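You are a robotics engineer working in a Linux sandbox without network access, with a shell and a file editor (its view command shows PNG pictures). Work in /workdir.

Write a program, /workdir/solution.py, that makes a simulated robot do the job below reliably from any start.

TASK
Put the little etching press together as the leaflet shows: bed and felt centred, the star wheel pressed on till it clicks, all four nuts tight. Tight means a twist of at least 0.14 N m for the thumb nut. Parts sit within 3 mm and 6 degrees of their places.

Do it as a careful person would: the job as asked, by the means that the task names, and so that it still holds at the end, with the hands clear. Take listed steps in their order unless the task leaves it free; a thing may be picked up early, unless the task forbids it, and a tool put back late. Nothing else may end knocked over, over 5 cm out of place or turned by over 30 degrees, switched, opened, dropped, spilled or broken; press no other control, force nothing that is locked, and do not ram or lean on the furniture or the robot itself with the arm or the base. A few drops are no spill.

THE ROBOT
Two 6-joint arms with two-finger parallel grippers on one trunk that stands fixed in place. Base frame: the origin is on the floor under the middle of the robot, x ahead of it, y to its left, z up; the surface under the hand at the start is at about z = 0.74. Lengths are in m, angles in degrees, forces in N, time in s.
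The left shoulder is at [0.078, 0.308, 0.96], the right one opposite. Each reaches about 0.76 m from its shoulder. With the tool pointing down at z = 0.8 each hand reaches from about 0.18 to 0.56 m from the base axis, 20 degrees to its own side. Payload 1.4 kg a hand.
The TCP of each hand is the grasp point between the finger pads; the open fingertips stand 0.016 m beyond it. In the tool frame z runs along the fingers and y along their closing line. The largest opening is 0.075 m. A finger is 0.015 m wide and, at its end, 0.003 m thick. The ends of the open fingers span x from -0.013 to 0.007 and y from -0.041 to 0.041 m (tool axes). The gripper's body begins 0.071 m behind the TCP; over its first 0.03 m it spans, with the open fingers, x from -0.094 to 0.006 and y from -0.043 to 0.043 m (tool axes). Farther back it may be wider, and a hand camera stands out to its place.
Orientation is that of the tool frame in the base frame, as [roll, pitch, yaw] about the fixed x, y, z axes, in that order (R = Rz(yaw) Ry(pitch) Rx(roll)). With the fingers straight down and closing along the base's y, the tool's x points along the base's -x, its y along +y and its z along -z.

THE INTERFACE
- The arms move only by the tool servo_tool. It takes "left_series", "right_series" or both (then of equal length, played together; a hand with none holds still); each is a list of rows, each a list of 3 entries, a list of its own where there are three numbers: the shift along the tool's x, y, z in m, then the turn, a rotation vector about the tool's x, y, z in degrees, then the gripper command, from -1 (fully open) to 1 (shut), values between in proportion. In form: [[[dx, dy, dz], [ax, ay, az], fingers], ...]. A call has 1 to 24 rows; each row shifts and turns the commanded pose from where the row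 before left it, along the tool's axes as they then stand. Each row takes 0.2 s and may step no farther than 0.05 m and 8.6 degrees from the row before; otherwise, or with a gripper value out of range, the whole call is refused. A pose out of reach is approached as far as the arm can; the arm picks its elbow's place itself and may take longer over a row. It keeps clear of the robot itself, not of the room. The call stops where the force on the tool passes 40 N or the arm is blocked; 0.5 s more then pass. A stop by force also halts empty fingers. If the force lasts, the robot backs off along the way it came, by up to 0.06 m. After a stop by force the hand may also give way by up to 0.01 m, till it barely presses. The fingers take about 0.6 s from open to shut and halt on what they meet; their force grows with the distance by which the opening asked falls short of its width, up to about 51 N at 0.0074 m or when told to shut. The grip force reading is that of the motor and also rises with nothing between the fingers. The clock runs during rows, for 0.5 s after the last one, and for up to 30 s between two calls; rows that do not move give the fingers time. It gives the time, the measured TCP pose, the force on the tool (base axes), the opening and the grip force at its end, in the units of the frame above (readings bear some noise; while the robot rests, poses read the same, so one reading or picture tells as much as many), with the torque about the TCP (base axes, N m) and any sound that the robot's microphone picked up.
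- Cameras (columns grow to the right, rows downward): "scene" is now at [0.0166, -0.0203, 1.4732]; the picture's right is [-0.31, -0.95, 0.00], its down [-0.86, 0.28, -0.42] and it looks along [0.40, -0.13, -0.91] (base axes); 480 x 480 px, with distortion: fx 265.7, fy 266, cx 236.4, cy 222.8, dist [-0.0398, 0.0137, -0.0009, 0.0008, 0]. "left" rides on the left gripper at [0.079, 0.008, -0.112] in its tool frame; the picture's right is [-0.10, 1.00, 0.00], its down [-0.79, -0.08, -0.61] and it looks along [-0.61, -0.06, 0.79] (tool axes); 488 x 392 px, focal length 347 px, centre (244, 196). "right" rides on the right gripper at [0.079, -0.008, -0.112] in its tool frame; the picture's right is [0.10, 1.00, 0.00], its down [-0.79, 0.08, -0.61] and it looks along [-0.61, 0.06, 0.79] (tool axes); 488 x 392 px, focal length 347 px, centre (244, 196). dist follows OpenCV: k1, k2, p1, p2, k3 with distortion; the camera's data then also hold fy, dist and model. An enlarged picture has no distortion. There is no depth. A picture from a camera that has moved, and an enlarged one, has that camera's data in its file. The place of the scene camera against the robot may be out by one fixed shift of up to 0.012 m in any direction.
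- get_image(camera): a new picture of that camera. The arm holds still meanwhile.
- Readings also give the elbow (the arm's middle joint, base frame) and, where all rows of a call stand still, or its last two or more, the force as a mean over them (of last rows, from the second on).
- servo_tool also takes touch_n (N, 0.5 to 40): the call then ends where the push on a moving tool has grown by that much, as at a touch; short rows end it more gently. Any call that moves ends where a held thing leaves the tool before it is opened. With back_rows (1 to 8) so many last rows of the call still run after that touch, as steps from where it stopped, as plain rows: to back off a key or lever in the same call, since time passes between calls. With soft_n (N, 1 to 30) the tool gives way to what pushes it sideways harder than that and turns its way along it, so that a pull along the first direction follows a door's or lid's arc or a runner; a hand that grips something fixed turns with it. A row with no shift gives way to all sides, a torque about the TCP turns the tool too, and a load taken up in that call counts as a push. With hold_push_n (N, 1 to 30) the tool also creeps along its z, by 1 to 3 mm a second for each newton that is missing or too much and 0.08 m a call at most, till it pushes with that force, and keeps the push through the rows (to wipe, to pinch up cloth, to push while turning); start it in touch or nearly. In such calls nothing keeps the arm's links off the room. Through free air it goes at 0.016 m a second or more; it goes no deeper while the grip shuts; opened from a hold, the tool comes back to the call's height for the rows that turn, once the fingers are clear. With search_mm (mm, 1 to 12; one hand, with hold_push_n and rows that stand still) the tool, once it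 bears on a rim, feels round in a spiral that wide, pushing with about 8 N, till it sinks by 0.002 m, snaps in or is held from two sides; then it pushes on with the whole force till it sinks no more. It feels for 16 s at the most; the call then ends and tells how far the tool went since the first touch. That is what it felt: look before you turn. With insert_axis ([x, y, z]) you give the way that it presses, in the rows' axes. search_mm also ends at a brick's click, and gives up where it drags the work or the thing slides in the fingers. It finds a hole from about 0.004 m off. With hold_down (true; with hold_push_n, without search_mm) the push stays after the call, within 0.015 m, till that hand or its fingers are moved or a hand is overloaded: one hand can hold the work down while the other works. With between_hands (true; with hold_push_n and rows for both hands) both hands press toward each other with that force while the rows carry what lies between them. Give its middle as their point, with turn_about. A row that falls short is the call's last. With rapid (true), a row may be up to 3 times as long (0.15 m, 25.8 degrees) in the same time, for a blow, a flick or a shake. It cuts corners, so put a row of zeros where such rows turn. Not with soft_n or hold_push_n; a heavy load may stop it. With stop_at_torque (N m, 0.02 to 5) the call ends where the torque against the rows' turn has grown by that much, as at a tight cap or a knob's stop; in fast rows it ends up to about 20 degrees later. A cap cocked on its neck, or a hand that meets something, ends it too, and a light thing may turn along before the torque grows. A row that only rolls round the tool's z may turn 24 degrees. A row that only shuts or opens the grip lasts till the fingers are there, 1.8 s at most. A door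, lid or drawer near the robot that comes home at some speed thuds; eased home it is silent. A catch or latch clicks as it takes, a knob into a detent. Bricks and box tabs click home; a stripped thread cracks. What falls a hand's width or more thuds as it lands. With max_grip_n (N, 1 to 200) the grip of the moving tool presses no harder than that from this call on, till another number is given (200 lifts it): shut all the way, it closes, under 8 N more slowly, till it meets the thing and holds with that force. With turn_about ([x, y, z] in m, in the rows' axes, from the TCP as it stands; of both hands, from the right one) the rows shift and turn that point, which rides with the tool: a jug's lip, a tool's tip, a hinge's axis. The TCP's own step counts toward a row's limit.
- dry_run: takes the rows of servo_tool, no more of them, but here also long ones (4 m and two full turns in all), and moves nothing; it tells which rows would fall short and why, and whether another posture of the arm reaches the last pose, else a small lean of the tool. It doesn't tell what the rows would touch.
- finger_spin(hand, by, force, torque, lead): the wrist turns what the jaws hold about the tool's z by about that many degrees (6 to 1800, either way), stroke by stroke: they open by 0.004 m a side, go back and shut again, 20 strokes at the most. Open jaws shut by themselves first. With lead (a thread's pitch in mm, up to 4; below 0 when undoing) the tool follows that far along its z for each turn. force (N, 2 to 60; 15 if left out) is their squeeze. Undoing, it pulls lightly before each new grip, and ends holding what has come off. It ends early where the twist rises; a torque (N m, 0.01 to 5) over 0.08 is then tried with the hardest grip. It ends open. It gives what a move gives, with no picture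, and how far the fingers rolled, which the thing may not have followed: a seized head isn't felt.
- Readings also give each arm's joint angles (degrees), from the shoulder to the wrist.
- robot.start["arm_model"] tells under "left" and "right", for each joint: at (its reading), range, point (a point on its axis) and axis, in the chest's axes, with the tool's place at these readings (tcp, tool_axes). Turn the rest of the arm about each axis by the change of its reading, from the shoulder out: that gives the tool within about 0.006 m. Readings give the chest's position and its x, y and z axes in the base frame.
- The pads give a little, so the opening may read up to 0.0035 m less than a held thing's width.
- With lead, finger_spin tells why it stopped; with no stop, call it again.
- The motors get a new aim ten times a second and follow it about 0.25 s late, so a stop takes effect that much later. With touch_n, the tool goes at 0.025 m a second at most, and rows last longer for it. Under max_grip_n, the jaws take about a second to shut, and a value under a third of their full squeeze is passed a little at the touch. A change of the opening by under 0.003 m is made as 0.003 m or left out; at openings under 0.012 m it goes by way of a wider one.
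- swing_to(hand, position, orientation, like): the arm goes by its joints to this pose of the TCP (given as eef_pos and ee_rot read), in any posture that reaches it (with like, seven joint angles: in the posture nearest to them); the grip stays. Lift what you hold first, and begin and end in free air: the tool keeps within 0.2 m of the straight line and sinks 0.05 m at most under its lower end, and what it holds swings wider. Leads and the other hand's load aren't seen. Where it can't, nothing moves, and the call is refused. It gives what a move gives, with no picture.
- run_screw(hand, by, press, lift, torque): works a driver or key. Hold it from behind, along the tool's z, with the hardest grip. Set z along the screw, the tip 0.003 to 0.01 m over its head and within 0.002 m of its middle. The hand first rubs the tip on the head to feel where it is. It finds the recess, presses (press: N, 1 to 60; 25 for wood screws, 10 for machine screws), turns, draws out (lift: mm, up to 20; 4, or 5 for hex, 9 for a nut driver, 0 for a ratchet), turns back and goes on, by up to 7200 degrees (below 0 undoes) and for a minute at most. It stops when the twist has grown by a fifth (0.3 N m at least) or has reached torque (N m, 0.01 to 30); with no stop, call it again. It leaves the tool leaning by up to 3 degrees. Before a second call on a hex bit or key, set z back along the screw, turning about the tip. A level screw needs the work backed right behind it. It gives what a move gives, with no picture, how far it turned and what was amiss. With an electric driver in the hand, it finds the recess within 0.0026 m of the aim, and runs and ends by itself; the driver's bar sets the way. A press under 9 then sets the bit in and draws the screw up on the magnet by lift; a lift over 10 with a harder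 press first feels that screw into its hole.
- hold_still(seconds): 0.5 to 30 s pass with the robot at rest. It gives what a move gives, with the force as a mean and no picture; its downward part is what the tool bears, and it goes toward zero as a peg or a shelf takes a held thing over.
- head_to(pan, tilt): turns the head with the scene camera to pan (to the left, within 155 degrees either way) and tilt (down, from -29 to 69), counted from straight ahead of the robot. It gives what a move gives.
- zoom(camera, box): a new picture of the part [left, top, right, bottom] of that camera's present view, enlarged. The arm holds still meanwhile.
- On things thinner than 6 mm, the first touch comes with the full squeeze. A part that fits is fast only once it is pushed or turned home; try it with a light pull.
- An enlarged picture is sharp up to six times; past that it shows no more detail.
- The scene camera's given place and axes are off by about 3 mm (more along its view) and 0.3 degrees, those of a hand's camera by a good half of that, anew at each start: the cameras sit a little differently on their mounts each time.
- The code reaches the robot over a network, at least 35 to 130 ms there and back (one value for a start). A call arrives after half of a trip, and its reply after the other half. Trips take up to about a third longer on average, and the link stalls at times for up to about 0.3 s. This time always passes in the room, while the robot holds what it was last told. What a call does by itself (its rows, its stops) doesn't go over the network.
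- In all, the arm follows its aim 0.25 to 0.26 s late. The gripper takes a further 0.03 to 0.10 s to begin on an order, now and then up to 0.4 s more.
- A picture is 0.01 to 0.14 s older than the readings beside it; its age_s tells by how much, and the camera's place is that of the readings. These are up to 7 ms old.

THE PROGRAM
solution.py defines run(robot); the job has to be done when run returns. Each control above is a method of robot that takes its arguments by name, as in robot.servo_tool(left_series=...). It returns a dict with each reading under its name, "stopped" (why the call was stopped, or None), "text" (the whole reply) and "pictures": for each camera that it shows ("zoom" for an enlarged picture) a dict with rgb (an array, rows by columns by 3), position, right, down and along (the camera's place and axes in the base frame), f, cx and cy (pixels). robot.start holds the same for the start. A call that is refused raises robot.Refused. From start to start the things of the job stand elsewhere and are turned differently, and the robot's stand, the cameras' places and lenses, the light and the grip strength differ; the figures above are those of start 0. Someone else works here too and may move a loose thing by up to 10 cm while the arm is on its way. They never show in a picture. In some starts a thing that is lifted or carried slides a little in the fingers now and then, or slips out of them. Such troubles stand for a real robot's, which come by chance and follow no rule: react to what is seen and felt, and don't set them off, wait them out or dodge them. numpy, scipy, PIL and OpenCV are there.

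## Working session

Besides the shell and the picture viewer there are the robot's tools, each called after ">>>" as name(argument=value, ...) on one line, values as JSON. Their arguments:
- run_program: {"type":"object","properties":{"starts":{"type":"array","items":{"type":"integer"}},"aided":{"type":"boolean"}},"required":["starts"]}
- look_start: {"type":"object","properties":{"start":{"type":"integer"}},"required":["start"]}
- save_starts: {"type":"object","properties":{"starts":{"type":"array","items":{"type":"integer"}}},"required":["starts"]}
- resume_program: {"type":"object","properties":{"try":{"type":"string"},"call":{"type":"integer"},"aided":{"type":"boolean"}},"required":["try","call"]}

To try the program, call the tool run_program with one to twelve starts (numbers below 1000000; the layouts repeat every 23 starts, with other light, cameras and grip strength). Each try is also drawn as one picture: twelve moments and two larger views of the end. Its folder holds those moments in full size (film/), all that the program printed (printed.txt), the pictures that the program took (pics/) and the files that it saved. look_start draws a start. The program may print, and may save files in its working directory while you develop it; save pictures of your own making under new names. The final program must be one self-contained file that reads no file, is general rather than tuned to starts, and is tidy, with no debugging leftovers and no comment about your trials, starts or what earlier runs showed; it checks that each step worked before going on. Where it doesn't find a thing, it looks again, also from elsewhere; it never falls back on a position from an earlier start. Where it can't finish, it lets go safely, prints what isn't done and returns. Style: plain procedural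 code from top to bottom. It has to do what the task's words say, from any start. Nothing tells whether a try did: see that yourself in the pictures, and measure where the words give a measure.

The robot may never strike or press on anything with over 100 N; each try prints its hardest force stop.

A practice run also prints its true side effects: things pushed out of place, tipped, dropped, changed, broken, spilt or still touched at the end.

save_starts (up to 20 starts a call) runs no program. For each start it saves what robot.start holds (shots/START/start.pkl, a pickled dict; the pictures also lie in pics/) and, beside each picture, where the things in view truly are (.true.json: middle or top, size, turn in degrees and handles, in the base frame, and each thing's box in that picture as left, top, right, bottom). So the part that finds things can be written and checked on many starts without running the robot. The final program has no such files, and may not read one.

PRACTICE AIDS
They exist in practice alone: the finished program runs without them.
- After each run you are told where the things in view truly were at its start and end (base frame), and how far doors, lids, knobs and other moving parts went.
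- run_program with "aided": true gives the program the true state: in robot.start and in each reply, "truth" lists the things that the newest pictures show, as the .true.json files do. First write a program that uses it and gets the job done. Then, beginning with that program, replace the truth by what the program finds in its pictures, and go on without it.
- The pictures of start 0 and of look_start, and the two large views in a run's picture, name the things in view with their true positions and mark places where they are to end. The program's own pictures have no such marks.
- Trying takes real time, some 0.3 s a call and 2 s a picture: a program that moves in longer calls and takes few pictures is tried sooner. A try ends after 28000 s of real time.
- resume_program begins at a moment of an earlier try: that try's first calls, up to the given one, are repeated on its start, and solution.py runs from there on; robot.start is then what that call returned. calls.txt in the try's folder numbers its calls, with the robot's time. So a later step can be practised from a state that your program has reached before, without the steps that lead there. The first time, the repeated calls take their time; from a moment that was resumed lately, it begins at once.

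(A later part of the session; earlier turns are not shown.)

```bash
cd /workdir && cat src/72*.py src/75*.py src/80*.py
```

```text
# ---------------------------------------------------------------- choosing where the base stands and where to put things down

def stands_safely(poses, margin):
    return inside_table(apply(poses, np.array([[x, y, 0] for x in (98, -98) for y in (46, -46)]))).min(-1) > margin


def base_room(poses, things, wheel):
    """The clearance of the base at these poses, with its wheel if asked, from the things."""
    room = np.full(len(poses), 20.0)
    for shape, T in things:
        room = np.minimum(room, apart(FOOTPRINTS[wheel], poses, shape, T, 20))
    return room


def stances():
    """Poses for the base on the bare table: for each heading and side, the nearest that is safe and two behind it."""
    centre, fixed = spot(where(world.base)), [(body.shape, body.T) for body in world.boards + world.fixtures]
    found = []
    for yaw in range(0, 360, 15):
        for y in np.arange(-180, 181, 20) + centre[1].round(-1):
            row = shift([[x, y, TABLE + FEET] for x in range(260, 620, 6)]) @ turn(Z, yaw)
            found += list(row[stands_safely(row, 7)][:11:5])
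    found = np.array(found)
    return found[base_room(found, fixed, False) > 8]


def stance_costs(kind, number, poses):
    """The cost of bringing a loose part of a kind to a seat, for each of these poses of the base."""
    options, way = grasps(kind), ways(kind, number)
    best = np.full(len(poses), np.inf)
    for arm in world.arms:
        lying_at = [where(part) for part in parts_of(kind) if part.found and not part.seated]
        takes = [reach_cost(arm, (T @ symmetries(kind))[:, None] @ options.poses, [30 * Z]).min(0) for T in lying_at]
        regrasp = dict(cheek=25, wheel=14, drive=14, top=14).get(kind, 8)
        costs = way.costs + (options.costs + np.mean(np.minimum(takes or [np.zeros(len(options.costs))], regrasp), axis=0))[way.index]
        order = cheapest(costs, len(costs))
        some = order[np.unique((way.tools[order, :3, :3] * 3).round().reshape(-1, 9), axis=0, return_index=True)[1]]
        total = (costs[some] + work_cost(arm, kind, poses[:, None], way.tools[some])).min(1)
        best = np.minimum(best, total + (brace_costs(other(arm), poses).min(1) if kind == 'wheel' else 0))
    if list(SEATS).index(kind) >= list(SEATS).index('wheel'):
        best[base_room(poses, [(body.shape, body.T) for body in world.boards + world.fixtures], True) < 6] = np.inf
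    return best.clip(max=200) + (45 - inside_table(spot(poses, spot(SEATS[kind][number]))).clip(max=45)) / 20


def mounted():
    return [part for part in world.parts if part.seated]


def open_seats(kind):
    return [number for number in range(len(SEATS[kind])) if number not in [part.number for part in parts_of(kind) if part.seated]]


@functools.cache
def handles():
    """The grasps on the posts of the bare base: their poses, widths, costs and corners (0 to 3)."""
    options, B = grasps('base'), shift((TABLE + FEET) * Z)
    steep = np.flatnonzero((options.poses[:, 2, 2] < -0.45) & (options.costs < 1))
    poses = (symmetries('base')[:, None] @ options.poses[steep]).reshape(-1, 4, 4)
    widths, costs = np.tile(options.widths[steep], 2), np.tile(options.costs[steep], 2)
    costs = costs + room_cost(B @ poses, widths, [(SHAPES['base'], B)], [15 * Z, 35 * Z, 70 * Z])
    good = costs < 8
    return Record(poses=poses[good], widths=widths[good], costs=costs[good], corners=(poses[good, :2, 3] > 0) @ [2, 1])


def yaw_of(T):
    return np.arctan2(T[..., 1, 0], T[..., 0, 0]) / RAD


def carry_costs(poses):
    """For each two of these poses of the base, the cost of carrying it between them by two opposite posts."""
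    options = handles()
    left, right = (reach_cost(arm, poses[:, None] @ options.poses, [25 * Z]) + options.costs for arm in world.arms)

    def at_both(costs):
        return np.array([np.maximum(costs, row).min(1, initial=np.inf) for row in costs])

    reach = np.min([at_both(left[:, options.corners == k]) + at_both(right[:, options.corners == 3 - k]) for k in range(4)], axis=0)
    turned = np.abs((yaw_of(poses)[:, None] - yaw_of(poses) + 180) % 360 - 180)
    return np.where(turned < 106, 14 + reach / 2 + turned / 40 + norm(spot(poses)[:, None] - spot(poses)) / 100, np.inf)


def job_costs(poses):
    """The cost of the whole job for each of these poses of the base."""
    return sum(stance_costs(kind, number, poses) for kind in SEATS for number in range(len(SEATS[kind])))


def better_stances(places, costs):
    """Poses to carry the base to next, on its way to the best of the places; none if it may as well stay."""
    here = flat(where(world.base))[None]
    poses, costs = np.concatenate([here, places]), np.r_[job_costs(here), costs]
    hops = carry_costs(poses)
    hops[0], hops[:, 0] = hops[0].clip(max=45), np.inf
    to_go = (shortest_path(hops) + costs).min(1)
    better = cheapest(hops[0] + to_go, 12)
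    return poses[better[to_go[better] < to_go[0]]] if to_go[0] < costs[0] else []


def free_places(part, shunned):
    """Poses in which a part can be put down on open, level ground, clear of the shunned shapes too."""
    things = [(body.shape, where(body)) for body in world.parts + world.fixtures if body is not part and body.found] + shunned
    spots = np.array(list(itertools.product(range(240, 600, 12), range(-620, 621, 12), [TABLE + BOARD + 3])), float)
    reach = np.min([norm((spots - SHOULDER * [1, side, 1])[:, :2]) for side in SIGNS], axis=0)
    spots = spots[(reach > 230) & (reach < 500) & (inside_table(spots) > 40)]
    room = np.min([gap(shape, apply(inverse(T), spots), 90) for shape, T in things], axis=0)
    yaws = turn(Z, np.arange(0, 360, 30) if part.kind != 'nut' else [0])
    ways_to_lie = [(rest, yaws if rest[2, 2] ** 2 > 0.9 else turn(Z, np.arange(0, 360, 30))) for rest in rests(part.kind)]
    turns = np.concatenate([spins @ rest for rest, spins in ways_to_lie[:dict(nut=3, block=4, bridge=2).get(part.kind, 1)]])
    turns = turns @ shift(-(part.shape.low + part.shape.high) / 2)
    found, spacing = [], np.full(len(spots), np.inf)
    for i in np.argsort(-room.clip(max=70) - inside_table(spots).clip(max=70) / 3):
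        if room[i] > 30 and spacing[i] > 40 and len(found) < 40:
            poses = grounded(part.shape, shift(spots[i]) @ turns)
            rim = apply(poses, part.shape.corners * 1.1 + 4 * np.sign(part.shape.corners))
            level = (np.ptp(ground(rim), axis=1) == 0) & (inside_table(rim).min(1) > 15)
            if level.any():
                poses = poses[level]
                found.append(poses[np.min([apart(part.shape, poses, shape, T, 20) for shape, T in things], axis=0) > 16])
                spacing = np.minimum(spacing, norm(spots - spots[i]))
    return np.concatenate(found + [np.zeros((0, 4, 4))])


def lying_costs(arm, kind, places, index):
    """The costs of reaching the grasps with these indices on a part at each of the places."""
    options = grasps(kind)
    tools = places[:, None, None] @ symmetries(kind)[:, None] @ options.poses[index]
    return (reach_cost(arm, tools, [30 * Z]) + ground_cost(tools, options.widths[index])).min(1)


def onward_costs(part, places, B):
    """The cost of getting a part from each of the places to a seat, with the base at B."""
    best = 40 + angle_between(places[:, :3, 2], Z) / 5 * (part.kind not in ROLLERS)
    for arm in world.arms:
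        costs = np.min([seat_costs(arm, part.kind, number, B) for number in open_seats(part.kind)], axis=0)
        index = cheapest(costs, 25)
        if len(index):
            best = np.minimum(best, (costs[index] + lying_costs(arm, part.kind, places, index)).min(1))
    return best


def place_plan(arm, part, hold, width, places, onward):
    """The best of the places to put down a part that is held so (with a cost); or None."""
    poses = (places[:, None] @ symmetries(part.kind)).reshape(-1, 4, 4)
    costs = np.repeat(onward, len(poses) // len(places)) + reach_cost(arm, poses @ hold, [30 * Z])
    near = cheapest(costs + ground_cost(poses @ hold, np.array(width)), 60)
    total = costs[near] + room_cost(poses[near] @ hold, np.full(len(near), width), obstacles(arm, [part]), [30 * Z])
    for i in cheapest(total, 1):
        return Record(T=poses[near[i]], cost=total[i])


def detour_picks(part, places, onward):
    """The ways to take a part to one of the places, the best first."""
    options, found = grasps(part.kind), []
    for arm in world.arms:
        near = reach_cost(arm, (where(part) @ symmetries(part.kind))[:, None] @ options.poses).min(0)
        index = cheapest(np.minimum(near, 30) + options.costs, 4000 // len(symmetries(part.kind)))
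        costs = np.full(len(options.costs), np.inf)
        for some in np.array_split(cheapest(onward + np.arange(len(onward)) % 7 / 7, 150), 10):
            totals = onward[some, None] + lying_costs(arm, part.kind, places[some], index)
            costs[index] = np.minimum(costs[index], totals.min(0, initial=np.inf))
        found += picks(arm, part, where(part), costs + options.costs)
    return sorted(found, key=lambda pick: pick.cost)


# ---------------------------------------------------------------- taking and letting go

SQUEEZE = dict(felt=6, nut=25)


def lifted(T, height):
    return shift(height * Z) @ T


def use(arm):
    """Get the other arm out of the way."""
    if not other(arm).load:
        park(other(arm))


def hover_above(arm, tool, opening):
    """The lowest pose over a pose of the tool in which it, and what it holds, keeps well clear of everything."""
    poses, things = lifted(tool, np.arange(20, 176, 5)[:, None]), obstacles(arm)
    room = clearance(gripper_shape(round(opening)), poses, things, 12)
    if arm.load:
        room = np.minimum(room, clearance(arm.load.shape, poses @ arm.load.T, things, 12))
    return poses[np.where(leeway(arm, poses) > 1, room, -99).argmax()]


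def opening_for(arm, tool, width):
    """How wide to open at a pose of the tool, so as to be about as far from the part as from what is next to it."""
    openings = np.minimum(width + np.array([6, 8, 11, 14, 18]), WIDEST).round().astype(int)
    things = obstacles(arm)
    rooms = [min(apart(gripper_shape(w), tool[None], shape, T, 9)[0] for shape, T in things) for w in openings]
    return openings[np.argmax(rooms)]


def reach_for(part, pick):
    """Bring the open fingers round a part; False if it is not where it was expected."""
    arm, planned = pick.arm, where(part)

    def target():
        return (where(part) if part is world.base else nearest_twin(part.kind, where(part), planned)) @ pick.hold

    use(arm)
    opening = opening_for(arm, target(), pick.span)
    set_fingers(arm, opening)
    travel(arm, hover_above(arm, target(), opening))
    if part is not world.base:
        loosen(part, six((2, 1), (1, 2)))
    if not look(arm.camera, [part]):
        part.found = False
        return False
    if not alike(part.kind, where(part), planned, 14, 12) or leeway(arm, target()) < 0:
        return False
    poses = shift(np.arange(8, spot(arm.tool)[2] - spot(target())[2] + 9, 2.)[:, None] * Z) @ target()
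    room = clearance(gripper_shape(round(pick.width - 4)), poses, [(part.shape, where(part))], 5)
    over = 8 + 2 * (np.flatnonzero(room < 4).max(initial=-1) + 1)
    run_up = plan_run_up(arm, target(), Z)
    slide(arm, lifted(target(), over + 14))
    arrive(arm, lifted(target(), over + 4), run_up)
    look(arm.camera, [part])
    for _ in range(3):
        if arrive(arm, lifted(target(), over - 2), run_up) < 1:
            break
    blocked = slide(arm, target(), 3, touch_n=4)
    if blocked and spot(arm.tool)[2] - spot(target())[2] > 3:
        slide(arm, lifted(arm.tool, over))
        loosen(part, six((3, 1), (2, 5)))
        return False
    if not blocked:
        steer(arm, target(), 1.8, 1)
    pick.closing = (target() @ inverse(pick.hold) @ pick.square)[:3, 1]
    pick.middle = spot(target() @ inverse(pick.hold) @ pick.square, PINCH)
    return True


def grip(part, pick):
    """Take hold of a part; False if that did not work."""
    arm = pick.arm
    if not reach_for(part, pick):
        return False
    opening = arm.opening
    set_fingers(arm, 0, max_grip_n=SQUEEZE.get(part.kind, 200))
    if not -7 < arm.opening - pick.width < 3:
        set_fingers(arm, opening)
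        slide(arm, hover_above(arm, arm.tool, opening))
        loosen(part, six((5, 1), (3, 10)))
        return False
    attach(part, arm)
    arm.load, arm.width, arm.gripped = part, pick.width, arm.opening
    if part is not world.base:
        middle = spot(inverse(arm.tool), pick.middle)
        part.T = shift(middle * [1, 0, 1]) @ turn(swing(arm.tool[:3, :3].T @ pick.closing, Y)) @ shift(-middle) @ part.T
    loosen(part, np.array([0.8, 1.2, 0.8, 2, 2, 2]))
    return True


def let_go(arm, onto, spare=8):
    """Open the fingers a little; the part stays on the base or (None) in the room."""
    part, arm.load = arm.load, None
    attach(part, onto)
    loosen(part, six(1.5, 2))
    set_fingers(arm, min(arm.width + spare, WIDEST))


def withdraw(arm):
    """Take a hand up until it is well clear; empty fingers first go back along themselves where that is freer."""
    steps = np.arange(3, 31, 3)[:, None]
    up, back = (room_along(arm, solve(arm, shift(steps * way) @ arm.tool), 3, False).min() for way in (Z, -arm.tool[:3, 2]))
    if back > up + 1 and not arm.load:
        slide(arm, arm.tool @ shift(-25 * Z), 8)
    slide(arm, hover_above(arm, lifted(arm.tool, 10), arm.opening), 6 if arm.load else 8)


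def take(part, pick):
    """Grip a part, lift it and see how it sits in the fingers; False if that did not work."""
    if not grip(part, pick):
        return False
    withdraw(pick.arm)
    unsettle(pick.arm)
    look(pick.arm.camera, [part])
    return True


def put_down(arm, T):
    """Set the load down on the table or a board, at about the pose T."""
    part = arm.load
    travel(arm, lifted(T, 25) @ inverse(part.T))
    look(arm.camera, [part])
    T = nearest_twin(part.kind, T, where(part))
    slide(arm, lifted(T, 8) @ inverse(part.T))
    slide(arm, lifted(arm.tool, -18), 3, touch_n=3)
    let_go(arm, None)
    withdraw(arm)
    restart(part, lying(part.kind, where(part))[0], six((4, 2), (2, 6)))
    part.found = bool(look(arm.camera, [part]))


def shunned_by_base():
    """The room round the base, as shapes and poses, in which nothing is to be put down."""
    return [(make_shape([box(-135, 135, -125, 85, 0, 150)], 50), where(world.base))]


def set_aside(part, shunned, B):
    """Move a loose part to a free place from which it can best be taken to the base at B."""
    places = free_places(part, shunned)
    onward = onward_costs(part, places, B)
    for pick in detour_picks(part, places, onward)[:8]:
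        if place_plan(pick.arm, part, pick.square, pick.width, places, onward):
            return take(part, pick) and put_away(pick.arm, places, onward)
    raise Trouble(f'no way to take the {part.kind}')


def put_away(arm, places, onward):
    plan = place_plan(arm, arm.load, inverse(arm.load.T), arm.width, places, onward)
    if not plan:
        raise Trouble(f'no place for the {arm.load.kind}')
    put_down(arm, plan.T)
    return True


def stow(arm):
    """Put the load down where it can best be taken up again."""
    places = free_places(arm.load, shunned_by_base())
    put_away(arm, places, onward_costs(arm.load, places, where(world.base)))


# ---------------------------------------------------------------- moving the base

CARRY_HEIGHT = 24


def flat(T):
    """The pose of the base on the table that is nearest to T."""
    return shift([*spot(T)[:2], TABLE + FEET]) @ turn(Z, yaw_of(T))


def loose_parts():
    return [part for part in world.parts[1:] if part.found and part.on is None]


def straight_path(goal):
    here = flat(where(world.base))
    step = between(here, goal)
    return nudge(here, step * np.linspace(0, 1, int(max(norm(step[:3]) / 8, abs(step[5]) / 3)) + 3)[:, None])


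def blockers(poses, wheel=False):
    """The loose parts that lie in the way of the base, with its wheel if asked, at any of these poses."""
    return [part for part in loose_parts() if base_room(poses, [(part.shape, where(part))], wheel).min() < 8]


def post_picks(arm, corner, path):
    """The best ways for an arm to hold a post all along a path of the base."""
    options, found = handles(), []
    some = np.flatnonzero(options.corners == corner)
    tools = path[:, None] @ options.poses[some]
    costs = options.costs[some] + reach_cost(arm, tools, [(CARRY_HEIGHT + 8) * Z]).max(0)
    things = obstacles(arm, [world.base])
    things = things[:-5] + things[-1:]
    for i in cheapest(costs, 12):
        hold, width = options.poses[some[i]], options.widths[some[i]]
        passes = np.concatenate([tools[[0, -1], i], lifted(tools[:, i], CARRY_HEIGHT)])
        if clearance(gripper_shape(round(width + 10)), passes, things).min() > 8:
            found.append(Record(arm=arm, hold=hold, square=hold, width=width, span=width, cost=costs[i]))
    return found


def hands_apart(left, right, path):
    """The least distance between the two arms while they carry the base along a path."""
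    room = 30.0
    for B in path[[0, len(path) // 2, -1]]:
        first, second = ([(gripper_shape(round(pick.width + 10)), B @ pick.hold)] + limbs(pick.arm, solve(pick.arm, B @ pick.hold))
                         for pick in (left, right))
        room = min([room] + [clearance(shape, T[None], second, 30)[0] for shape, T in first])
    return room


def carry_picks(path):
    """The grasps with which both hands carry the base along a path; or None."""
    pairs = [(left, right) for corner in range(4) for left, right in
             itertools.product(post_picks(world.arms[0], corner, path), post_picks(world.arms[1], 3 - corner, path))]
    for left, right in sorted(pairs, key=lambda pair: pair[0].cost + pair[1].cost)[:40]:
        if hands_apart(left, right, path) > 25:
            return [left, right]


def together(arms, holds, path, loaded=True):
    """Move the hands that hold the base along a path of it; unless they are to stay loaded, they end up slack."""
    aims, fade = [], np.linspace(1, 0, len(path))[1:, None]
    for arm, hold in zip(arms, holds):
        tools = nudge(path[1:] @ hold, fade * between(path[0] @ hold, arm.tool))
        lead = between(forward(arm, arm.read), arm.aim) * (1 + 0 * fade if loaded else fade)
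        poses = nudge(aims_for(arm, solve(arm, tools)), lead)
        aims.append((arm, np.concatenate([poses, poses[-1:]])))
    return servo(aims)


def find_base(arm):
    """Look where the base has got to on the table."""
    base, expected = world.base, flat(where(world.base))
    restart(base, expected, six((6, 0.3), (0.05, 4)))
    base.found = True
    if not look(arm.camera, [base]) or base.last.score < 0.66:
        for arm in world.arms:
            park(arm)
        base.found = False
        around = np.array(list(itertools.product(range(-200, 201, 25), range(-200, 201, 25), (0, 150))))
        search(panorama(spot(expected) + around), [base])
        if not base.found:
            raise Trouble('the base is not where it was left')
        base.T = nearest_twin('base', base.T, expected)
    look(world.scene, [base])


def haul(picks, path):
    """Carry the base along a path with two hands, or pull it with one."""
    arms = [pick.arm for pick in picks]
    try:
        if all(grip(world.base, pick) for pick in picks):
            holds = [inverse(path[0]) @ arm.tool for arm in arms]
            high = lifted(path, CARRY_HEIGHT if len(arms) == 2 else 8)
            together(arms, holds, nudge(path[0], between(path[0], high[0]) * np.linspace(0, 1, 8)[:, None]))
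            together(arms, holds, high[[0] * 5])
            if not together(arms, holds, high):
                together(arms, holds, high[[-1] * 4])
            there = flat(arms[0].tool @ inverse(holds[0]))
            if norm(between(there, path[-1])[:2]) < 15:
                there = path[-1]
            together(arms, holds, nudge(there, between(path[0], high[0]) * np.linspace(1, 0.15, 12)[:, None]), False)
    finally:
        holding = [arm for arm in arms if arm.load]
        for arm in holding:
            let_go(arm, None)
        for arm in holding:
            withdraw(arm)
    find_base(arms[-1])


def pull_nearer():
    """Pull the base some way by one post, to where both hands can take it; False if there is no such way."""
    here, options = flat(where(world.base)), []
    fixed = [(body.shape, body.T) for body in world.boards + world.fixtures]
    for corner, length in itertools.product(range(4), (50, 90)):
        path = straight_path(here @ shift(length * unit([(corner // 2 - 0.5) * 168, (corner % 2 - 0.5) * 73, 0])))
        gain = spot(here)[0] - spot(path[-1])[0]
        if gain > 10 and stands_safely(path[-1], 10) and base_room(path[2:], fixed, False).min() > 6:
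            cost = min(carry_costs(path[-1:])[0, 0], 60) - gain / 20
            options += [(cost + pick.cost, pick, path) for arm in world.arms for pick in post_picks(arm, corner, path)]
    if options:
        _, pick, path = min(options, key=lambda option: option[0])
        clear_and_haul([pick], path, path[2:])
    return bool(options)


def clear_and_haul(picks, path, swept):
    """Move the base along a path, unless a part that lies where it sweeps has to be set aside first."""
    for part in blockers(swept):
        return set_aside(part, [(FOOTPRINTS[1], T) for T in path], path[-1])
    haul(picks, path)


def move_base(goals):
    """Move the base to the first of these poses that it can be carried to, or else nearer; False if it stays."""
    for goal in goals:
        path = straight_path(goal)
        picks = carry_picks(path)
        if picks:
            clear_and_haul(picks, path, np.concatenate([lifted(path, CARRY_HEIGHT - 4), path[-1:]]))
            return True
    return pull_nearer()


def place_base():
    """Bring the base to where the arms can best work on it."""
    places = stances()
    costs = job_costs(places)
    for _ in range(10):
        find_missing()
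        goals = better_stances(places, costs)
        if not len(goals) or not move_base(goals):
            return
```

```bash
cd /workdir && cat src/85*.py src/87*.py src/90*.py dev/x_go.py dev/aid.py build.py L.sh ed.py
```

```text
# ---------------------------------------------------------------- bringing parts to their seats

def seat_miss(part, seat):
    """The step from where a part is to its seat, in the base's axes."""
    T = inverse(where(world.base)) @ where(part)
    miss = between(nearest_twin(part.kind, T, seat), seat)
    if part.kind in ROLLERS + ('nut', 'wheel'):
        miss[5 if part.kind == 'nut' else 4] = 0
    return miss


def height_over(part, seat):
    return -seat_miss(part, seat)[:3] @ way_out(part.kind)


def off_line(part, seat):
    """How far a part is to the side of the line along which it goes to its seat."""
    return norm(np.cross(seat_miss(part, seat)[:3], way_out(part.kind)))


def over_seat(arm, seat, height):
    """The pose of the tool that holds its load so far out from a seat."""
    return where(world.base) @ shift(height * way_out(arm.load.kind)) @ seat @ inverse(arm.load.T)


def measure(part, seat, cameras):
    """Look at a part, its seat and the press around that; say whether the part was seen."""
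    points = np.concatenate([apply(T, part.shape.corners) for T in (where(part), where(world.base) @ seat)])
    near = [other_part for other_part in mounted() if other_part is not part and other_part.kind in ('cheek', 'drive', 'bridge')]
    return any([part in look(camera, [world.base] + near + [part], points, 25) for camera in cameras])


def best_view(arm, part):
    """A free pose of the tool from which its camera sees most of a part."""
    points, views = apply(where(part), part.shape.probes), []
    for aside, pitch in itertools.product((0, -45, 45), (-20, 5, 30)):
        try:
            tool = vantage(arm, points.mean(0), 200 + part.shape.radius, aside, pitch)
        except Trouble:
            continue
        seen = in_sight(points, spot(tool @ arm.camera.T), [(shape, T, 0.5) for shape, T in obstacles(arm, [part])])
        views.append((seen.mean() - norm(spot(tool) - points.mean(0)) / 2000, tool))
    return max(views, key=lambda view: view[0])[1] if views else None


def second_look(arm, part, seat):
    """Have an empty hand look at a part and its seat from the side; say whether the part was seen."""
    tool = best_view(arm, part)
    if tool is None:
        return False
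    travel(arm, tool)
    seen = measure(part, seat, [arm.camera])
    park(arm)
    return seen


def line_up(arm, seat, run_up, aside):
    """Bring the load, by sight, to just outside the press on its line to a seat, or so far aside of that."""
    part, height = arm.load, ENTRY[arm.load.kind] + 3.5
    if not run_up.count:
        arrive(arm, over_seat(arm, seat, height + 6), run_up)
        measure(part, seat, [arm.camera, world.scene])
    for attempt in range(5):
        arrive(arm, over_seat(arm, aside @ seat, height), run_up)
        if not attempt:
            measure(part, seat, [arm.camera, world.scene])
        if off_line(part, aside @ seat) < 0.6 + 0.15 * attempt and abs(height_over(part, seat) - height) < 2.5:
            return


def push_in(arm, push, **options):
    """Push the load toward its seat with a force."""
    axis = arm.tool[:3, :3].T @ where(world.base)[:3, :3] @ -way_out(arm.load.kind)
    return servo([(arm, [arm.aim] * 10)], hold_push_n=push, insert_axis=axis.tolist(), **options)


def after_contact(arm, seat):
    """See how far out from its seat the load is, now that it may have been pushed about."""
    unsettle(arm)
    loosen(arm.load, six(0.3, 0.5))
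    measure(arm.load, seat, [arm.camera, world.scene])
    return height_over(arm.load, seat)


def lower(arm, plan, aside, searching):
    """Move the load on until it is near enough to its seat to be let go; False if it gets stuck."""
    entry, last = ENTRY[arm.load.kind], plan.drop or -2.5
    inside = max(entry - 13, last)
    stopped = slide(arm, over_seat(arm, aside @ plan.seat, inside), 1.6, touch_n=4)
    if not stopped and inside > last:
        stopped = slide(arm, over_seat(arm, plan.seat, last), 5, touch_n=12)
    reached = np.inf
    while (height := after_contact(arm, plan.seat)) > plan.drop + (2 if stopped else 3.5):
        if height > reached - 2:
            return False
        reached = height
        if stopped and height > entry - 5:
            if not searching:
                return False
            push_in(arm, 8, search_mm=7)
        stopped = slide(arm, over_seat(arm, plan.seat, last), 3, touch_n=12)
    return True


def insert(arm, plan):
    """Bring the load into its seat."""
    part, entry, out = arm.load, ENTRY[arm.load.kind], way_out(arm.load.kind)
    travel(arm, over_seat(arm, plan.seat, entry + 18))
    measure(part, plan.seat, [arm.camera])
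    run_up = plan_run_up(arm, arm.tool, where(world.base)[:3, :3] @ out)
    asides = np.r_[np.zeros((3, 3)), circle(0 * Z, out, 1.3, 5)[0][[0, 2, 4, 1, 3]], np.zeros((2, 3))]
    for attempt, aside in enumerate(shift(asides)):
        if attempt in (2, 8):
            second_look(other(arm), part, plan.seat)
        line_up(arm, plan.seat, run_up, aside)
        if lower(arm, plan, aside, attempt > (0 if part.kind == 'wheel' else 7)):
            return
        slide(arm, over_seat(arm, plan.seat, entry + 10), 5)
        unsettle(arm)
        run_up.count = 0
    raise Trouble(f'the {part.kind} does not go in')


def release(arm, plan, number):
    """Let go of a part at its seat and check that it sits there."""
    part = arm.load
    let_go(arm, world.base)
    withdraw(arm)
    if part.kind == 'nut':
        plan.seat = shift(height_over(part, plan.seat) * Z) @ plan.seat
    restart(part, where(world.base) @ plan.seat, six(1.5, 2), world.base)
    seen = measure(part, plan.seat, [arm.camera, world.scene]) or second_look(arm, part, plan.seat)
    miss = seat_miss(part, plan.seat)
    if not seen or norm(miss[:3]) > 2.5 or norm(miss[3:]) > dict(bridge=9).get(part.kind, 4):
        attach(part, None)
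        part.found = seen
        raise Trouble(f'the {part.kind} does not sit right')
    part.seated, part.number = True, number


def fetch(loose, number):
    """Take one of some loose parts such that it can go to a seat; return the arm and the plan, or None for now."""
    options = [(pick, part) for part in loose for pick in direct_picks(part, number, where(part))[:4]]
    for pick, part in sorted(options, key=lambda option: option[0].cost):
        if seat_plan(pick.arm, part, number, pick.square, pick.width):
            if not take(part, pick):
                return None
            plan = seat_plan(pick.arm, part, number, inverse(part.T), pick.width)
            return (pick.arm, plan) if plan else stow(pick.arm)
    set_aside(loose[0], shunned_by_base(), where(world.base))


def advance(kind):
    """Do the next thing that brings a part of a kind nearer to its seat."""
    find_missing()
    strays = blockers(where(world.base)[None], kind == 'wheel')
    loose = strays[:1] or [part for part in loose_parts() if part.kind == kind]
    if not loose:
        raise Trouble(f'a {kind} is not to be found')
    if loose[0].kind != kind:
        return set_aside(loose[0], shunned_by_base(), where(world.base))
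    number, clicks = open_seats(kind)[0], world.clicks
    fetched = fetch(loose, number)
    if fetched:
        arm, plan = fetched
        part = arm.load
        insert(arm, plan)
        if kind == 'wheel':
            press_home(arm, plan, clicks)
        if kind == 'nut':
            start_thread(arm)
        release(arm, plan, number)
        if kind == 'nut':
            screw(part, 0.5)


# ---------------------------------------------------------------- the wheel and the nuts

NUT_WIDTH = 23.2


def hold_down(arm):
    """Press the base onto the table with an empty hand, if it can get there."""
    tools = where(world.base) @ braces()[0]
    room = room_cost(lifted(tools, 8), np.full(len(tools), BRACE_OPENING - 7), obstacles(arm), [20 * Z, 45 * Z])
    for i in cheapest(brace_costs(arm, where(world.base)) + room, 1):
        set_fingers(arm, BRACE_OPENING)
        travel(arm, lifted(tools[i], 45))
        look(arm.camera, [world.base] + parts_of('cheek'))
        steer(arm, lifted(where(world.base) @ braces()[0][i], 30), 1.5)
        steer(arm, lifted(where(world.base) @ braces()[0][i], 7), 1.5)
        slide(arm, lifted(arm.tool, -14), 3, touch_n=4)
        servo([(arm, [arm.aim] * 8)], hold_push_n=25, hold_down=True)
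        return True
    return False


def press_home(arm, plan, clicks):
    """Push the wheel along its shaft, harder and harder, until there has been one more click."""
    braced = False
    for push in (12, 18, 23, 27, 30, 30):
        if world.clicks == clicks:
            braced = braced or push > 20 and hold_down(other(arm))
            push_in(arm, push)
    if braced:
        withdraw(other(arm))
        park(other(arm))
    after_contact(arm, plan.seat)
    if world.clicks == clicks:
        slide(arm, over_seat(arm, plan.seat, ENTRY['wheel'] + 15), 3, touch_n=12)
        if after_contact(arm, plan.seat) > 4:
            raise Trouble('the wheel does not click')


def follow(arm, tools, lead=np.zeros(6), **options):
    """Let the fingers obey, then take the tool through poses, with a lead for the arm's lag."""
    poses = in_rows(arm, nudge(aims_for(arm, solve(arm, tools)), lead))
    return servo([(arm, [arm.aim] + poses + poses[-1:])], **options)


def start_thread(arm):
    """Turn the nut in the hand onto its rod, as far as the wrist goes."""
    B = where(world.base)
    tools = lifted(B, -1.5) @ about_rod(inverse(B) @ arm.tool, np.arange(1, 25) * 7.5)
    free = (leeway(arm, tools) > 2) & (room_along(arm, solve(arm, tools), 3, False) > 1)
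    follow(arm, tools[:max(np.r_[free, False].argmin(), 4)], between(forward(arm, arm.read), arm.aim))


def stroke_for(nut):
    """The arm and the poses of its tool, in the base's frame, for the best stroke on a nut that is right down."""
    way, B, found = ways('nut', nut.number), where(world.base), []
    for arm, angle in itertools.product(world.arms, (60, 90, 120)):
        costs = work_cost(arm, 'nut', B, way.tools, angle) + grasps('nut').costs[way.index] + 400 / angle
        for i in cheapest(costs, 25):
            tools = about_rod(way.tools[i], np.arange(0, angle + 1, 7.5))
            room = room_cost(B @ tools[::2], np.full(len(tools[::2]), NUT_WIDTH + 2), obstacles(arm, [nut]), [12 * Z]).max()
            found.append((costs[i] + room, arm, tools))
    cost, arm, tools = min(found, key=lambda stroke: stroke[0], default=(np.inf, None, None))
    if cost == np.inf:
        raise Trouble('no way to turn a nut')
    return arm, tools


def screw(nut, down_to):
    """Turn a nut stroke by stroke until it is down to a height over its seat, or tight."""
    arm, stroke = stroke_for(nut)
    seat, opening, lead = SEATS['nut'][nut.number], NUT_WIDTH + 9, np.zeros(6)

    def tools():
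        return lifted(where(world.base), height_over(nut, seat)) @ stroke

    use(arm)
    set_fingers(arm, opening)
    travel(arm, hover_above(arm, tools()[0], opening))
    measure(nut, seat, [arm.camera])
    steer(arm, lifted(tools()[0], 15), 1.2)
    slide(arm, tools()[0], 4, touch_n=6)
    for count in range(60):
        steer(arm, tools()[0], 1.5, 1)
        lead = between(forward(arm, arm.read), arm.aim)
        arm.fingers = 1.0
        stopped = follow(arm, tools(), lead, max_grip_n=15, stop_at_torque=0.3)
        log('stroke', count, stopped and 'STOP', arm.torque, arm.force, f'open {arm.opening:.1f}', between(arm.tool, tools()[-1]).round(1), f'h {height_over(nut, seat):.2f}')
        arm.fingers = 1 - 2 * opening / WIDEST
        done = norm(between(tools()[0], arm.tool)[3:])
        follow(arm, tools()[:int(done / 7.5) + 1][::-1], lead)
        loosen(nut, six((0.1, 0.6), (0.3, 10)))
        measure(nut, seat, [arm.camera])
        if stopped or height_over(nut, seat) < down_to:
            break
    withdraw(arm)


# ---------------------------------------------------------------- the job

def free_hands():
    """Put down what the hands hold, and take them out of the way."""
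    for arm in world.arms:
        if room_along(arm, true_joints(arm)[None])[0] < 12:
            withdraw(arm)
        if arm.load:
            stow(arm)
        park(arm)


def assemble():
    """Go on with the job from wherever it stands."""
    if not mounted():
        place_base()
    for kind in SEATS:
        for _ in range(5 * len(SEATS[kind]) + 5):
            if open_seats(kind):
                advance(kind)
        if open_seats(kind):
            raise Trouble(f'no headway with the {kind}')
    for _ in range(2):
        for nut in parts_of('nut'):
            screw(nut, -9)
import traceback
_adv=advance
def advance(kind):
    if kind==open('/workdir/dev/stop.txt').read().strip(): raise KeyboardInterrupt
    _adv(kind);save(kind)
def run(robot):
    if not restore(robot):
        wake(Spy(robot));get_ready();log(world.red,[spot(b.T) for b in world.boards],[p.kind for p in missing()]);save()
    for attempt in range(5):
        try:
            if attempt: free_hands()
            assemble();break
        except (Trouble,robot.Refused) as t:
            log('TROUBLE',t);traceback.print_exc(limit=-3,file=sys.stdout);save('trouble')
        except KeyboardInterrupt: break
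    free_hands();save('end')
import pickle,time,os,sys
np.set_printoptions(precision=2,suppress=True,linewidth=200)
NAMES={'press base':'base','side cheek':'cheek','guide roller':'guide','long drive roller':'drive','star wheel':'wheel','press bed':'bed','press felt':'felt','black top roller':'top','pressure block':'block','bridge bar':'bridge','thumb nut':'nut'}
def draw(view,shape,T,things=(),k=1.0,img=None,col=(255,0,255)):
    if img is None: img=cv2.resize(view.rgb,None,fx=k,fy=k,interpolation=cv2.INTER_CUBIC)
    for u,v in edge_samples(shape,T,view,where(view.camera),things).uv*k-0.5: cv2.circle(img,(int(u*16),int(v*16)),8,col,-1,cv2.LINE_AA,4)
    return img
def sheet(ims,f,cols=2):
    h=max(i.shape[0] for i in ims);w=max(i.shape[1] for i in ims);M=np.zeros((h*((len(ims)+cols-1)//cols),w*cols,3),np.uint8)
    for k,i in enumerate(ims): M[k//cols*h:k//cols*h+i.shape[0],k%cols*w:k%cols*w+i.shape[1]]=i
    cv2.imwrite(f,M[...,::-1])

# ---- development logging
world.shots=[];world.calls=0
def log(*a):
    print(f"[{world.calls} t{world.now:.0f}]",*a,flush=True)
world.now=0;world.truth={}
class Spy:
    def __init__(s,r): s.r=r;s.start=r.start;s.Refused=r.Refused
    def __getattr__(s,n):
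        def f(**k):
            r=getattr(s.r,n)(**k);world.calls+=1;world.now=r.get('time',world.now)
            for t in r.get('truth') or []: world.truth[t['name'],t.get('id',tuple(np.round(t['centre'],2)))]=t
            if r.get('truth'): world.newest=r['truth']
            if r.get('stopped'): log('  STOP',n,r['stopped'].split('; the commanded')[0].replace('the force on the tool changed by as much as was asked','touch'))
            keys=('right joints allow','left joints allow','time:','left_','right_','chest','head pan','stopped')
            extra=[l for l in r['text'].split('\n') if l.strip() and not l.startswith(keys)]
            if n!='zoom' and extra: log('  TEXT',n,' | '.join(extra)[:400])
            return r
        return f
def snap(view,name,parts=None,k=None):
    img=None;k=k or 1.0
    img=cv2.resize(view.rgb,None,fx=k,fy=k,interpolation=cv2.INTER_CUBIC)
    for p in parts or [p for p in world.parts if p.found]:
        if (apply(inverse(where(view.camera))@where(p),p.shape.corners)[:,2]>20).all(): draw(view,p.shape,where(p),screens(p,view),k,img)
    cv2.putText(img,name,(4,16),0,.55,(255,255,0),2)
    cv2.imwrite(f'v_{world.calls:04d}_{name.replace(" ","_")}.jpg',img[...,::-1],[1,88])
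def off_truth(p):
    c=spot(where(p),(p.shape.low+p.shape.high)/2);ts=[t for t in getattr(world,'newest',[]) if NAMES.get(t['name'])==p.kind]
    if not ts: return ''
    return min((c-np.array(t['centre'])*1000 for t in ts),key=norm).round(1)
if 'sight' in globals() and __name__!='off' and 'lib' not in sys.modules:
    _sight=sight
    def sight(part,view,*a,**k):
        before=where(part);ok=_sight(part,view,*a,**k);f=part.last
        log('   see',view.camera.name,part.kind,ok,f'{f.score:.2f} n{f.amount:.0f}',f's{f.surprise:.1f} {f.step.round(1)}' if f.score else '',off_truth(part))
        return ok
    _look=look
    def look(camera,parts,*a,**k):
        r=_look(camera,parts,*a,**k);snap(world.view,camera.name+' '+parts[-1].kind,parts);return r
    _slide=slide
    def slide(arm,goal,*a,**k):
        r=_slide(arm,goal,*a,**k);log('   slide',arm.name,'miss',between(arm.tool,goal).round(1),'F',arm.force);return r

class Pk(pickle.Pickler):
    def persistent_id(s,o):
        if o is Record: return 'R'
        if isinstance(o,Spy): return 'robot'
        if o is getattr(world,'view',0) or o is getattr(world,'overview',0): return 'none'
        for k,v in SHAPES.items():
            if o is v: return k
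    def reducer_override(s,o):
        if isinstance(o,Record): return (Record,(),o.__dict__)
        return NotImplemented
class Up(pickle.Unpickler):
    def persistent_load(s,k): return Record if k=='R' else None if k in('robot','none') else SHAPES[k]
def save(name=''):
    with open(f'ck_{world.calls:04d}.pkl','wb') as f: Pk(f).dump(world.__dict__)
    log('checkpoint',name)
def restore(robot):
    if not os.path.exists('/workdir/dev/resume.txt') or robot.start['time']==0: return False
    t,n=open('/workdir/dev/resume.txt').read().split()
    world.__dict__.update(Up(open(f'/workdir/runs/{t}/ck_{int(n):04d}.pkl','rb')).load());world.robot=Spy(robot);world.calls0=world.calls
    log('restored',robot.start['time']);return True
def traced(name,show=None):
    f=globals()[name]
    def g(*a,**k):
        t0=time.process_time();r=f(*a,**k)
        log(name,show(r,*a,**k) if show else r,f'cpu{time.process_time()-t0:.0f}' if time.process_time()-t0>3 else '');return r
    globals()[name]=g
def P6(T): return between(np.eye(4),T).round(0)
if 'sight' in globals() and __name__!='off' and 'lib' not in sys.modules:
    traced('better_stances',lambda r,*k:f'{[P6(T)[[0,1,5]] for T in r[:2]]}')
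    traced('grip',lambda r,p,c:f'{p.kind} {c.arm.name} {r} cost {c.cost:.1f} open {c.arm.opening:.1f} hold {P6(c.hold)} lean {angle_between(c.arm.tool[:3,2],-Z):.0f}')
    traced('lower',lambda r,a,p,*k:f'{r} drop {p.drop} miss {seat_miss(a.load,p.seat).round(1)}')
    traced('line_up',lambda r,a,s,*h:f'miss {seat_miss(a.load,s).round(1)}')
    traced('together',lambda r,A,H,p,*k:f'n {len(p)} {r} '+str([(between(a.tool,p[-1]@h).round(1),a.force) for a,h in zip(A,H)]))
    traced('haul',lambda r,c,p:f'miss {between(where(world.base),p[-1]).round(1)}')
    traced('put_down',lambda r,a,T:f'{P6(T)}')
    traced('release',lambda r,a,p,n:f'{n} '+str([(q.kind,seat_miss(q,SEATS[q.kind][q.number]).round(1)) for q in mounted()][-1:]))
    traced('push_in',lambda r,a,*k,**kk:f'{r and r[:60]} {k} F {a.force} T {a.torque} miss {seat_miss(a.load,world.seat_now).round(1)}')
    traced('measure',lambda r,p,s,c:(setattr(world,'seat_now',s),f'{r} {p.kind} miss {seat_miss(p,s).round(1)} in hand {P6(p.T) if is_arm(p.on) else ""}')[1])
    traced('arrive',lambda r,a,g,u:f'{between(a.tool,g).round(1)}');traced('hold_down',lambda r,a:f'{r} F {a.force}')
    _nr=note_reply;world.wrench=[]
    def note_reply(reply):
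        r=_nr(reply)
        world.wrench.append((world.calls,bool(reply['stopped']),[(solve(a,a.aim),a.read.copy(),a.force,a.torque) for a in world.arms]))
        return r
import sys,glob,re
src=''.join(open(f).read() for f in sorted(glob.glob('/workdir/src/*.py')))
open('/workdir/dev/lib.py','w').write(src)
if len(sys.argv)>1:
    src+='\n\nimport sys;sys.path.insert(0,"/workdir/dev")\n'+open('/workdir/dev/aid.py').read()+'\n'+open(sys.argv[1]).read()
open('/workdir/solution.py','w').write(src)
print(len(src.split('\n')),'lines')
#!/bin/bash
# L.sh run start [pattern-to-drop]
grep -vE "^\S+ \S+    (slide|see)|^  |^Traceback|^<run_path>|${3:-XXXX}" runs/$1_start$2/printed.txt | cut -c1-${W:-165}
import glob
def path(f): return glob.glob(f'/workdir/src/{f}*')[0] if f[0].isdigit() else f
def sub(f,a,b,n=1):
    f=path(f);s=open(f).read();assert s.count(a)>=1,(f,a);open(f,'w').write(s.replace(a,b) if n==0 else s.replace(a,b,n))
def cut(f,a,b,new):
    f=path(f);s=open(f).read();i=s.index(a);j=s.index(b,i) if b else len(s);open(f,'w').write(s[:i]+new+s[j:])
```

```bash
cd /workdir && cat dev/x_stiff.py; W=230 ./L.sh 032 12 | tail -50; for s in 0 1 12; do tail -1 runs/031_start$s/calls.txt | cut -c1-100; grep -c zoom runs/031_start$s/calls.txt; done; ls -la --time-style=full-iso runs/031_start1/ck_* | awk '{print $7,$9}'
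```

```text
def jac(arm,u):
    fr=links(arm,u);p=spot(fr[-1]);ax=[T[:3,:3]@a for T,a in zip(fr,JOINT_AXES)]
    return np.array([np.r_[np.cross(a,p-spot(T))/1000,a] for T,a in zip(fr,ax)])
def show(arm,name):
    log(name,'lead',solve(arm,arm.aim)-arm.read,'read',arm.read,'tau',jac(arm,arm.read)@np.r_[arm.force,arm.torque],'F',arm.force)
def run(robot):
    restore(robot)
    arm=world.arms[1];use(arm)
    path=np.array([flat(where(world.base))]*2)
    pick=min((p for c in range(4) for p in post_picks(arm,c,path)),key=lambda p:p.cost)
    for _ in range(3):
        if grip(world.base,pick): break
    u0=solve(arm,arm.aim);show(arm,'start')
    for j,a in enumerate((0.7,0.7,0.7,2.5,4,4)):
        for k in (1,2,0,-1,-2,0):
            T=forward(arm,u0+np.eye(6)[j]*a*k);p=in_rows(arm,[T]);servo([(arm,p+p[-1:]*6)]);show(arm,f'J{j+1} {k}')
    let_go(arm,None);withdraw(arm)
    set_fingers(arm,0)
    for lean in (0,35):
        G=shift([330,-250,790])@pointing(10,0)@turn(X,lean)
        travel(arm,G);run_up=plan_run_up(arm,G,Z)
        for rep in range(2):
            A=arm.aim
            for _ in range(2): servo([(arm,[lifted(A,10),lifted(A,10),lifted(A,5),A,A,A,A])]);show(arm,'hover')
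            r=world.robot.servo_tool(right_series=[row_between(lifted(A,-3*i),lifted(A,-3*i-3),1) for i in range(20)],touch_n=4)
            log(r['stopped']);note_reply(r);arm.aim=nearest_on([A,lifted(A,-60)],tool_reading(r,arm));show(arm,'touch');log('measured-aim',between(arm.aim,tool_reading(r,arm)))
            servo([(arm,in_rows(arm,[A]))])
        servo([(arm,[lifted(A,10),lifted(A,10),lifted(A,5),A,A,A,A])]);show(arm,'hover')
        for rep in range(2):
            T=forward(arm,arm.read)
            r=world.robot.swing_to(hand='right',position=(spot(T)/1000).tolist(),orientation=Rotation.from_matrix(T[:3,:3]).as_euler('xyz',degrees=True).tolist())
            note_reply(r);arm.aim=T;show(arm,'swing');A=T
            servo([(arm,[lifted(A,10),lifted(A,10),lifted(A,5),A,A,A,A])]);show(arm,'hover')
    park(arm)
[67 t153] J5 0 lead [-0.21  0.21  0.19 -0.17 -0.91 -0.07] read [ 45.68  34.71 109.57  39.15  22.2  -84.83] tau [ 0.17  0.72  0.31 -0.01  0.03 -0.02] F [ 0.    0.64 -2.08]
[68 t155] J5 -1 lead [-0.29  0.23  0.24 -0.29 -4.41 -0.06] read [ 45.76  34.69 109.53  39.27  21.7  -84.84] tau [ 0.01 -0.61 -0.79 -0.23  0.63 -0.06] F [1.53 1.03 1.39]
[69 t157] J5 -2 lead [-0.17  0.48  0.12 -0.12 -7.33  0.29] read [ 45.63  34.44 109.65  39.1   20.62 -85.19] tau [-0.56 -1.75 -1.88 -0.46  1.2  -0.18] F [4.29 0.8  4.37]
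[70 t159] J5 0 lead [-0.13  0.6  -0.07  0.05 -0.05  0.43] read [ 45.59  34.32 109.84  38.94  21.34 -85.34] tau [ 0.07 -1.2  -1.66 -0.3   0.09 -0.11] F [3.17 3.05 3.34]
[71 t161] J6 1 lead [-0.09  0.55 -0.08  0.14 -0.14  4.01] read [ 45.56  34.38 109.85  38.85  21.43 -84.91] tau [ 0.29 -0.75 -1.02  0.04  0.25 -0.65] F [2.88 1.66 2.82]
[72 t163] J6 2 lead [-0.18  0.53 -0.2   0.42 -0.43  6.96] read [ 45.64  34.39 109.97  38.57  21.72 -83.86] tau [ 0.16  0.04 -0.55  0.27  0.3  -1.09] F [4.13 0.92 1.23]
[73 t165] J6 0 lead [-0.07  0.35 -0.01  0.09 -0.52 -0.14] read [ 45.53  34.58 109.78  38.9   21.81 -84.77] tau [ 0.1  -0.8  -0.69  0.05  0.13 -0.01] F [0.68 1.25 2.7 ]
[74 t167] J6 -1 lead [-0.12  0.41 -0.12  0.18 -0.54 -3.51] read [ 45.58  34.51 109.89  38.8   21.83 -85.39] tau [ 0.28 -1.34 -1.32 -0.3  -0.04  0.54] F [-0.02  3.18  3.42]
[75 t169] J6 -2 lead [-0.22  0.18  0.24 -0.33 -0.46 -6.54] read [ 45.68  34.74 109.53  39.32  21.75 -86.36] tau [-0.46 -0.71  1.05  0.52  0.03  1.16] F [-5.99 -2.93  2.64]
[76 t171] J6 0 lead [-0.17  0.14  0.38 -0.35 -0.41  0.14] read [ 45.63  34.79 109.39  39.33  21.7  -85.05] tau [-0.28 -0.84  0.27  0.37  0.15  0.09] F [-1.79 -2.41  3.08]
[82 t183] hover lead [-0.15  0.17  0.34 -0.27 -0.32  0.24] read [ 12.36  24.67 120.87  35.3    2.32  -1.44] tau [ 0.03 -0.36 -0.1   0.16 -0.01  0.  ] F [-0.32  0.04  1.69]
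[83 t185] hover lead [-0.11  0.42 -0.03 -0.15 -0.32  0.28] read [ 12.32  24.42 121.23  35.19   2.32  -1.48] tau [-0.01 -0.29 -0.15  0.08  0.02  0.01] F [ 0.   -0.01  1.25]
[84 t188]   STOP servo_tool stopped in row 12 (right hand): touch
[84 t188] stopped in row 12 (right hand): the force on the tool changed by as much as was asked; the commanded pose now lies on the row's line, as far along as the tool got
[84 t188] touch lead [-0.25 -0.32  0.09  0.15 -0.32  0.03] read [ 12.46  29.02 122.36  29.76   2.33  -1.24] tau [-0.03 -0.91 -1.56 -0.76  0.06 -0.01] F [3.3 0.5 1. ]
[84 t188] measured-aim [ 0.25  0.29 -1.26 -0.33 -0.    0.29]
[86 t191] hover lead [-0.32 -0.36  0.21  0.18 -0.32 -0.04] read [ 12.54  25.2  120.99  34.86   2.32  -1.16] tau [-0.04 -0.26 -0.04  0.14  0.07 -0.04] F [-0.25 -0.31  1.26]
[87 t193] hover lead [-0.28 -0.27  0.03  0.36 -0.31 -0.1 ] read [ 12.49  25.11 121.17  34.67   2.32  -1.11] tau [-0.   -0.27 -0.09  0.14  0.06 -0.05] F [-0.11 -0.19  1.33]
[88 t196]   STOP servo_tool stopped in row 11 (right hand): touch
[88 t196] stopped in row 11 (right hand): the force on the tool changed by as much as was asked; the commanded pose now lies on the row's line, as far along as the tool got
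[88 t196] touch lead [-0.41 -0.1   0.6  -0.67 -0.42 -0.13] read [ 12.62  29.32 121.98  29.95   2.42  -1.08] tau [-0.03 -0.71 -0.47  0.02  0.07 -0.06] F [ 0.4 -0.2  2.5]
[88 t196] measured-aim [ 1.15  1.09  1.44 -0.45  0.07  0.29]
[90 t198] hover lead [-0.29  0.27  0.68 -0.92 -0.31 -0.1 ] read [ 12.5   24.58 120.52  35.96   2.32  -1.1 ] tau [-0.1  -0.26 -0.07  0.15  0.1  -0.01] F [-0.08 -0.35  1.32]
[91 t199] swing lead [-0.02  0.02 -0.01 -0.01 -0.1  -0.02] read [ 12.51  24.55 120.53  35.97   2.42  -1.09] tau [ 0.12  0.01  0.09  0.09 -0.04 -0.01] F [-0.3  0.3  0.2]
[92 t201] hover lead [-0.07  0.23 -0.08 -0.24 -0.1   0.03] read [ 12.57  24.35 120.61  36.2    2.42  -1.13] tau [-0.08 -0.06  0.25  0.3   0.03 -0.  ] F [-0.77 -0.43  1.  ]
[93 t202] swing lead [ 0.05  0.01 -0.02 -0.09 -0.    0.05] read [ 12.51  24.34 120.62  36.29   2.43  -1.19] tau [ 0.16 -0.19 -0.73 -0.51 -0.03  0.01] F [ 1.8  0.9 -0.6]
[94 t204] hover lead [ 0.1   0.47 -0.14 -0.23  0.    0.  ] read [ 12.46  23.88 120.75  36.43   2.42  -1.14] tau [-0.01 -0.26 -0.15  0.08  0.05 -0.04] F [ 0.07 -0.13  1.17]
[95 t207]   TEXT servo_tool the right forearm leant on something, up to 10 N
[96 t209]   TEXT servo_tool the right forearm leant on something, up to 12 N
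[96 t209] hover lead [ 0.02  0.71 -0.05  0.36  0.1   0.36] read [ 28.76  33.75 114.59  43.08  34.91  18.6 ] tau [-0.49 -0.82  0.    0.51  0.49 -0.15] F [-0.25 -1.89  3.9 ]
[97 t211]   TEXT servo_tool the right forearm leant on something, up to 13 N
[97 t211] hover lead [ 0.02  0.43  0.08  0.93 -0.12  0.31] read [ 28.76  34.03 114.46  42.5   35.13  18.65] tau [-0.63 -0.76  0.35  0.74  0.58 -0.17] F [-1.04 -2.56  4.32]
[98 t212]   STOP servo_tool stopped in row 4 (right hand): touch
[98 t212]   TEXT servo_tool the right forearm leant on something, up to 29 N
[98 t212] stopped in row 4 (right hand): the force on the tool changed by as much as was asked; the commanded pose now lies on the row's line, as far along as the tool got
[98 t212] touch lead [ 0.24  0.9   0.2   2.54 -0.2   0.21] read [ 28.54  34.51 114.53  39.76  35.21  18.76] tau [-0.31 -0.59 -0.93 -0.44  0.3  -0.  ] F [ 2.6 -0.5  0.7]
[98 t212] measured-aim [12.12  4.65  0.99  1.54 -3.17 -0.04]
[99 t213]   TEXT servo_tool the right forearm leant on something, up to 5 N
[100 t215] hover lead [ 0.09  1.14  0.27  1.02 -0.18  0.26] read [ 28.7   33.32 114.27  42.41  35.19  18.7 ] tau [-0.04 -0.16  0.1   0.21  0.1  -0.07] F [-0.4  -0.29  1.09]
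[101 t217] hover lead [ 0.    1.1   0.24  0.8  -0.21  0.15] read [ 28.78  33.36 114.3   42.63  35.22  18.82] tau [-0.22 -0.08  0.39  0.39  0.12 -0.07] F [-0.96 -0.99  1.25]
[102 t219]   STOP servo_tool stopped in row 6 (right hand): touch
[102 t219]   TEXT servo_tool the right forearm leant on something, up to 21 N
[102 t219] stopped in row 6 (right hand): the force on the tool changed by as much as was asked; the commanded pose now lies on the row's line, as far along as the tool got
[102 t219] touch lead [ 0.25  0.8   0.42  2.74 -0.18  0.23] read [ 28.53  34.61 114.31  39.56  35.2   18.74] tau [-0.59 -0.07 -0.09 -0.1   0.31 -0.03] F [ 1.1 -1.9 -0.1]
[102 t219] measured-aim [13.82  5.55  0.69  1.71 -3.44 -0.03]
[104 t221] hover lead [ 0.27  1.2   0.12  1.19 -0.2   0.23] read [ 28.52  33.26 114.43  42.24  35.22  18.73] tau [-0.1  -0.26 -0.06  0.16  0.13 -0.07] F [ 0.1  -0.3   1.29]
[105 t222] swing lead [-0.02  0.02  0.03 -0.06  0.   -0.02] read [ 28.53  33.24 114.4   42.3   35.21  18.75] tau [-0.08  0.17  0.35  0.18  0.02 -0.03] F [-0.7 -0.5 -0.1]
[106 t224] hover lead [-0.06  0.24  0.05 -0.26 -0.01  0.04] read [ 28.58  33.02 114.37  42.51  35.22  18.69] tau [ 0.   -0.32 -0.15  0.11  0.1  -0.01] F [0.04 0.17 1.33]
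[107 t225] swing lead [ 0.    0.03  0.01 -0.04 -0.    0.  ] read [ 28.58  32.99 114.37  42.54  35.22  18.69] tau [ 0.06 -0.15 -0.01  0.09  0.01 -0.  ] F [-0.3  0.2  0.7]
[108 t227] hover lead [-0.09  0.1   0.01 -0.27  0.04 -0.11] read [ 28.67  32.93 114.36  42.77  35.18  18.8 ] tau [-0.07 -0.33 -0.14  0.14  0.12 -0.09] F [ 0.22 -0.23  1.45]
562 1167.6 s servo_tool
229
432 768.3 s servo_tool
169
300 546.2 s servo_tool
89
16:17:18.280930329 runs/031_start1/ck_0030.pkl
16:21:41.096918527 runs/031_start1/ck_0128.pkl
16:22:33.584916169 runs/031_start1/ck_0160.pkl
16:23:14.056914352 runs/031_start1/ck_0190.pkl
16:23:20.128914079 runs/031_start1/ck_0194.pkl
16:25:09.380909173 runs/031_start1/ck_0265.pkl
16:27:03.972904027 runs/031_start1/ck_0333.pkl
16:30:24.404895025 runs/031_start1/ck_0396.pkl
16:31:25.788892269 runs/031_start1/ck_0432.pkl
```

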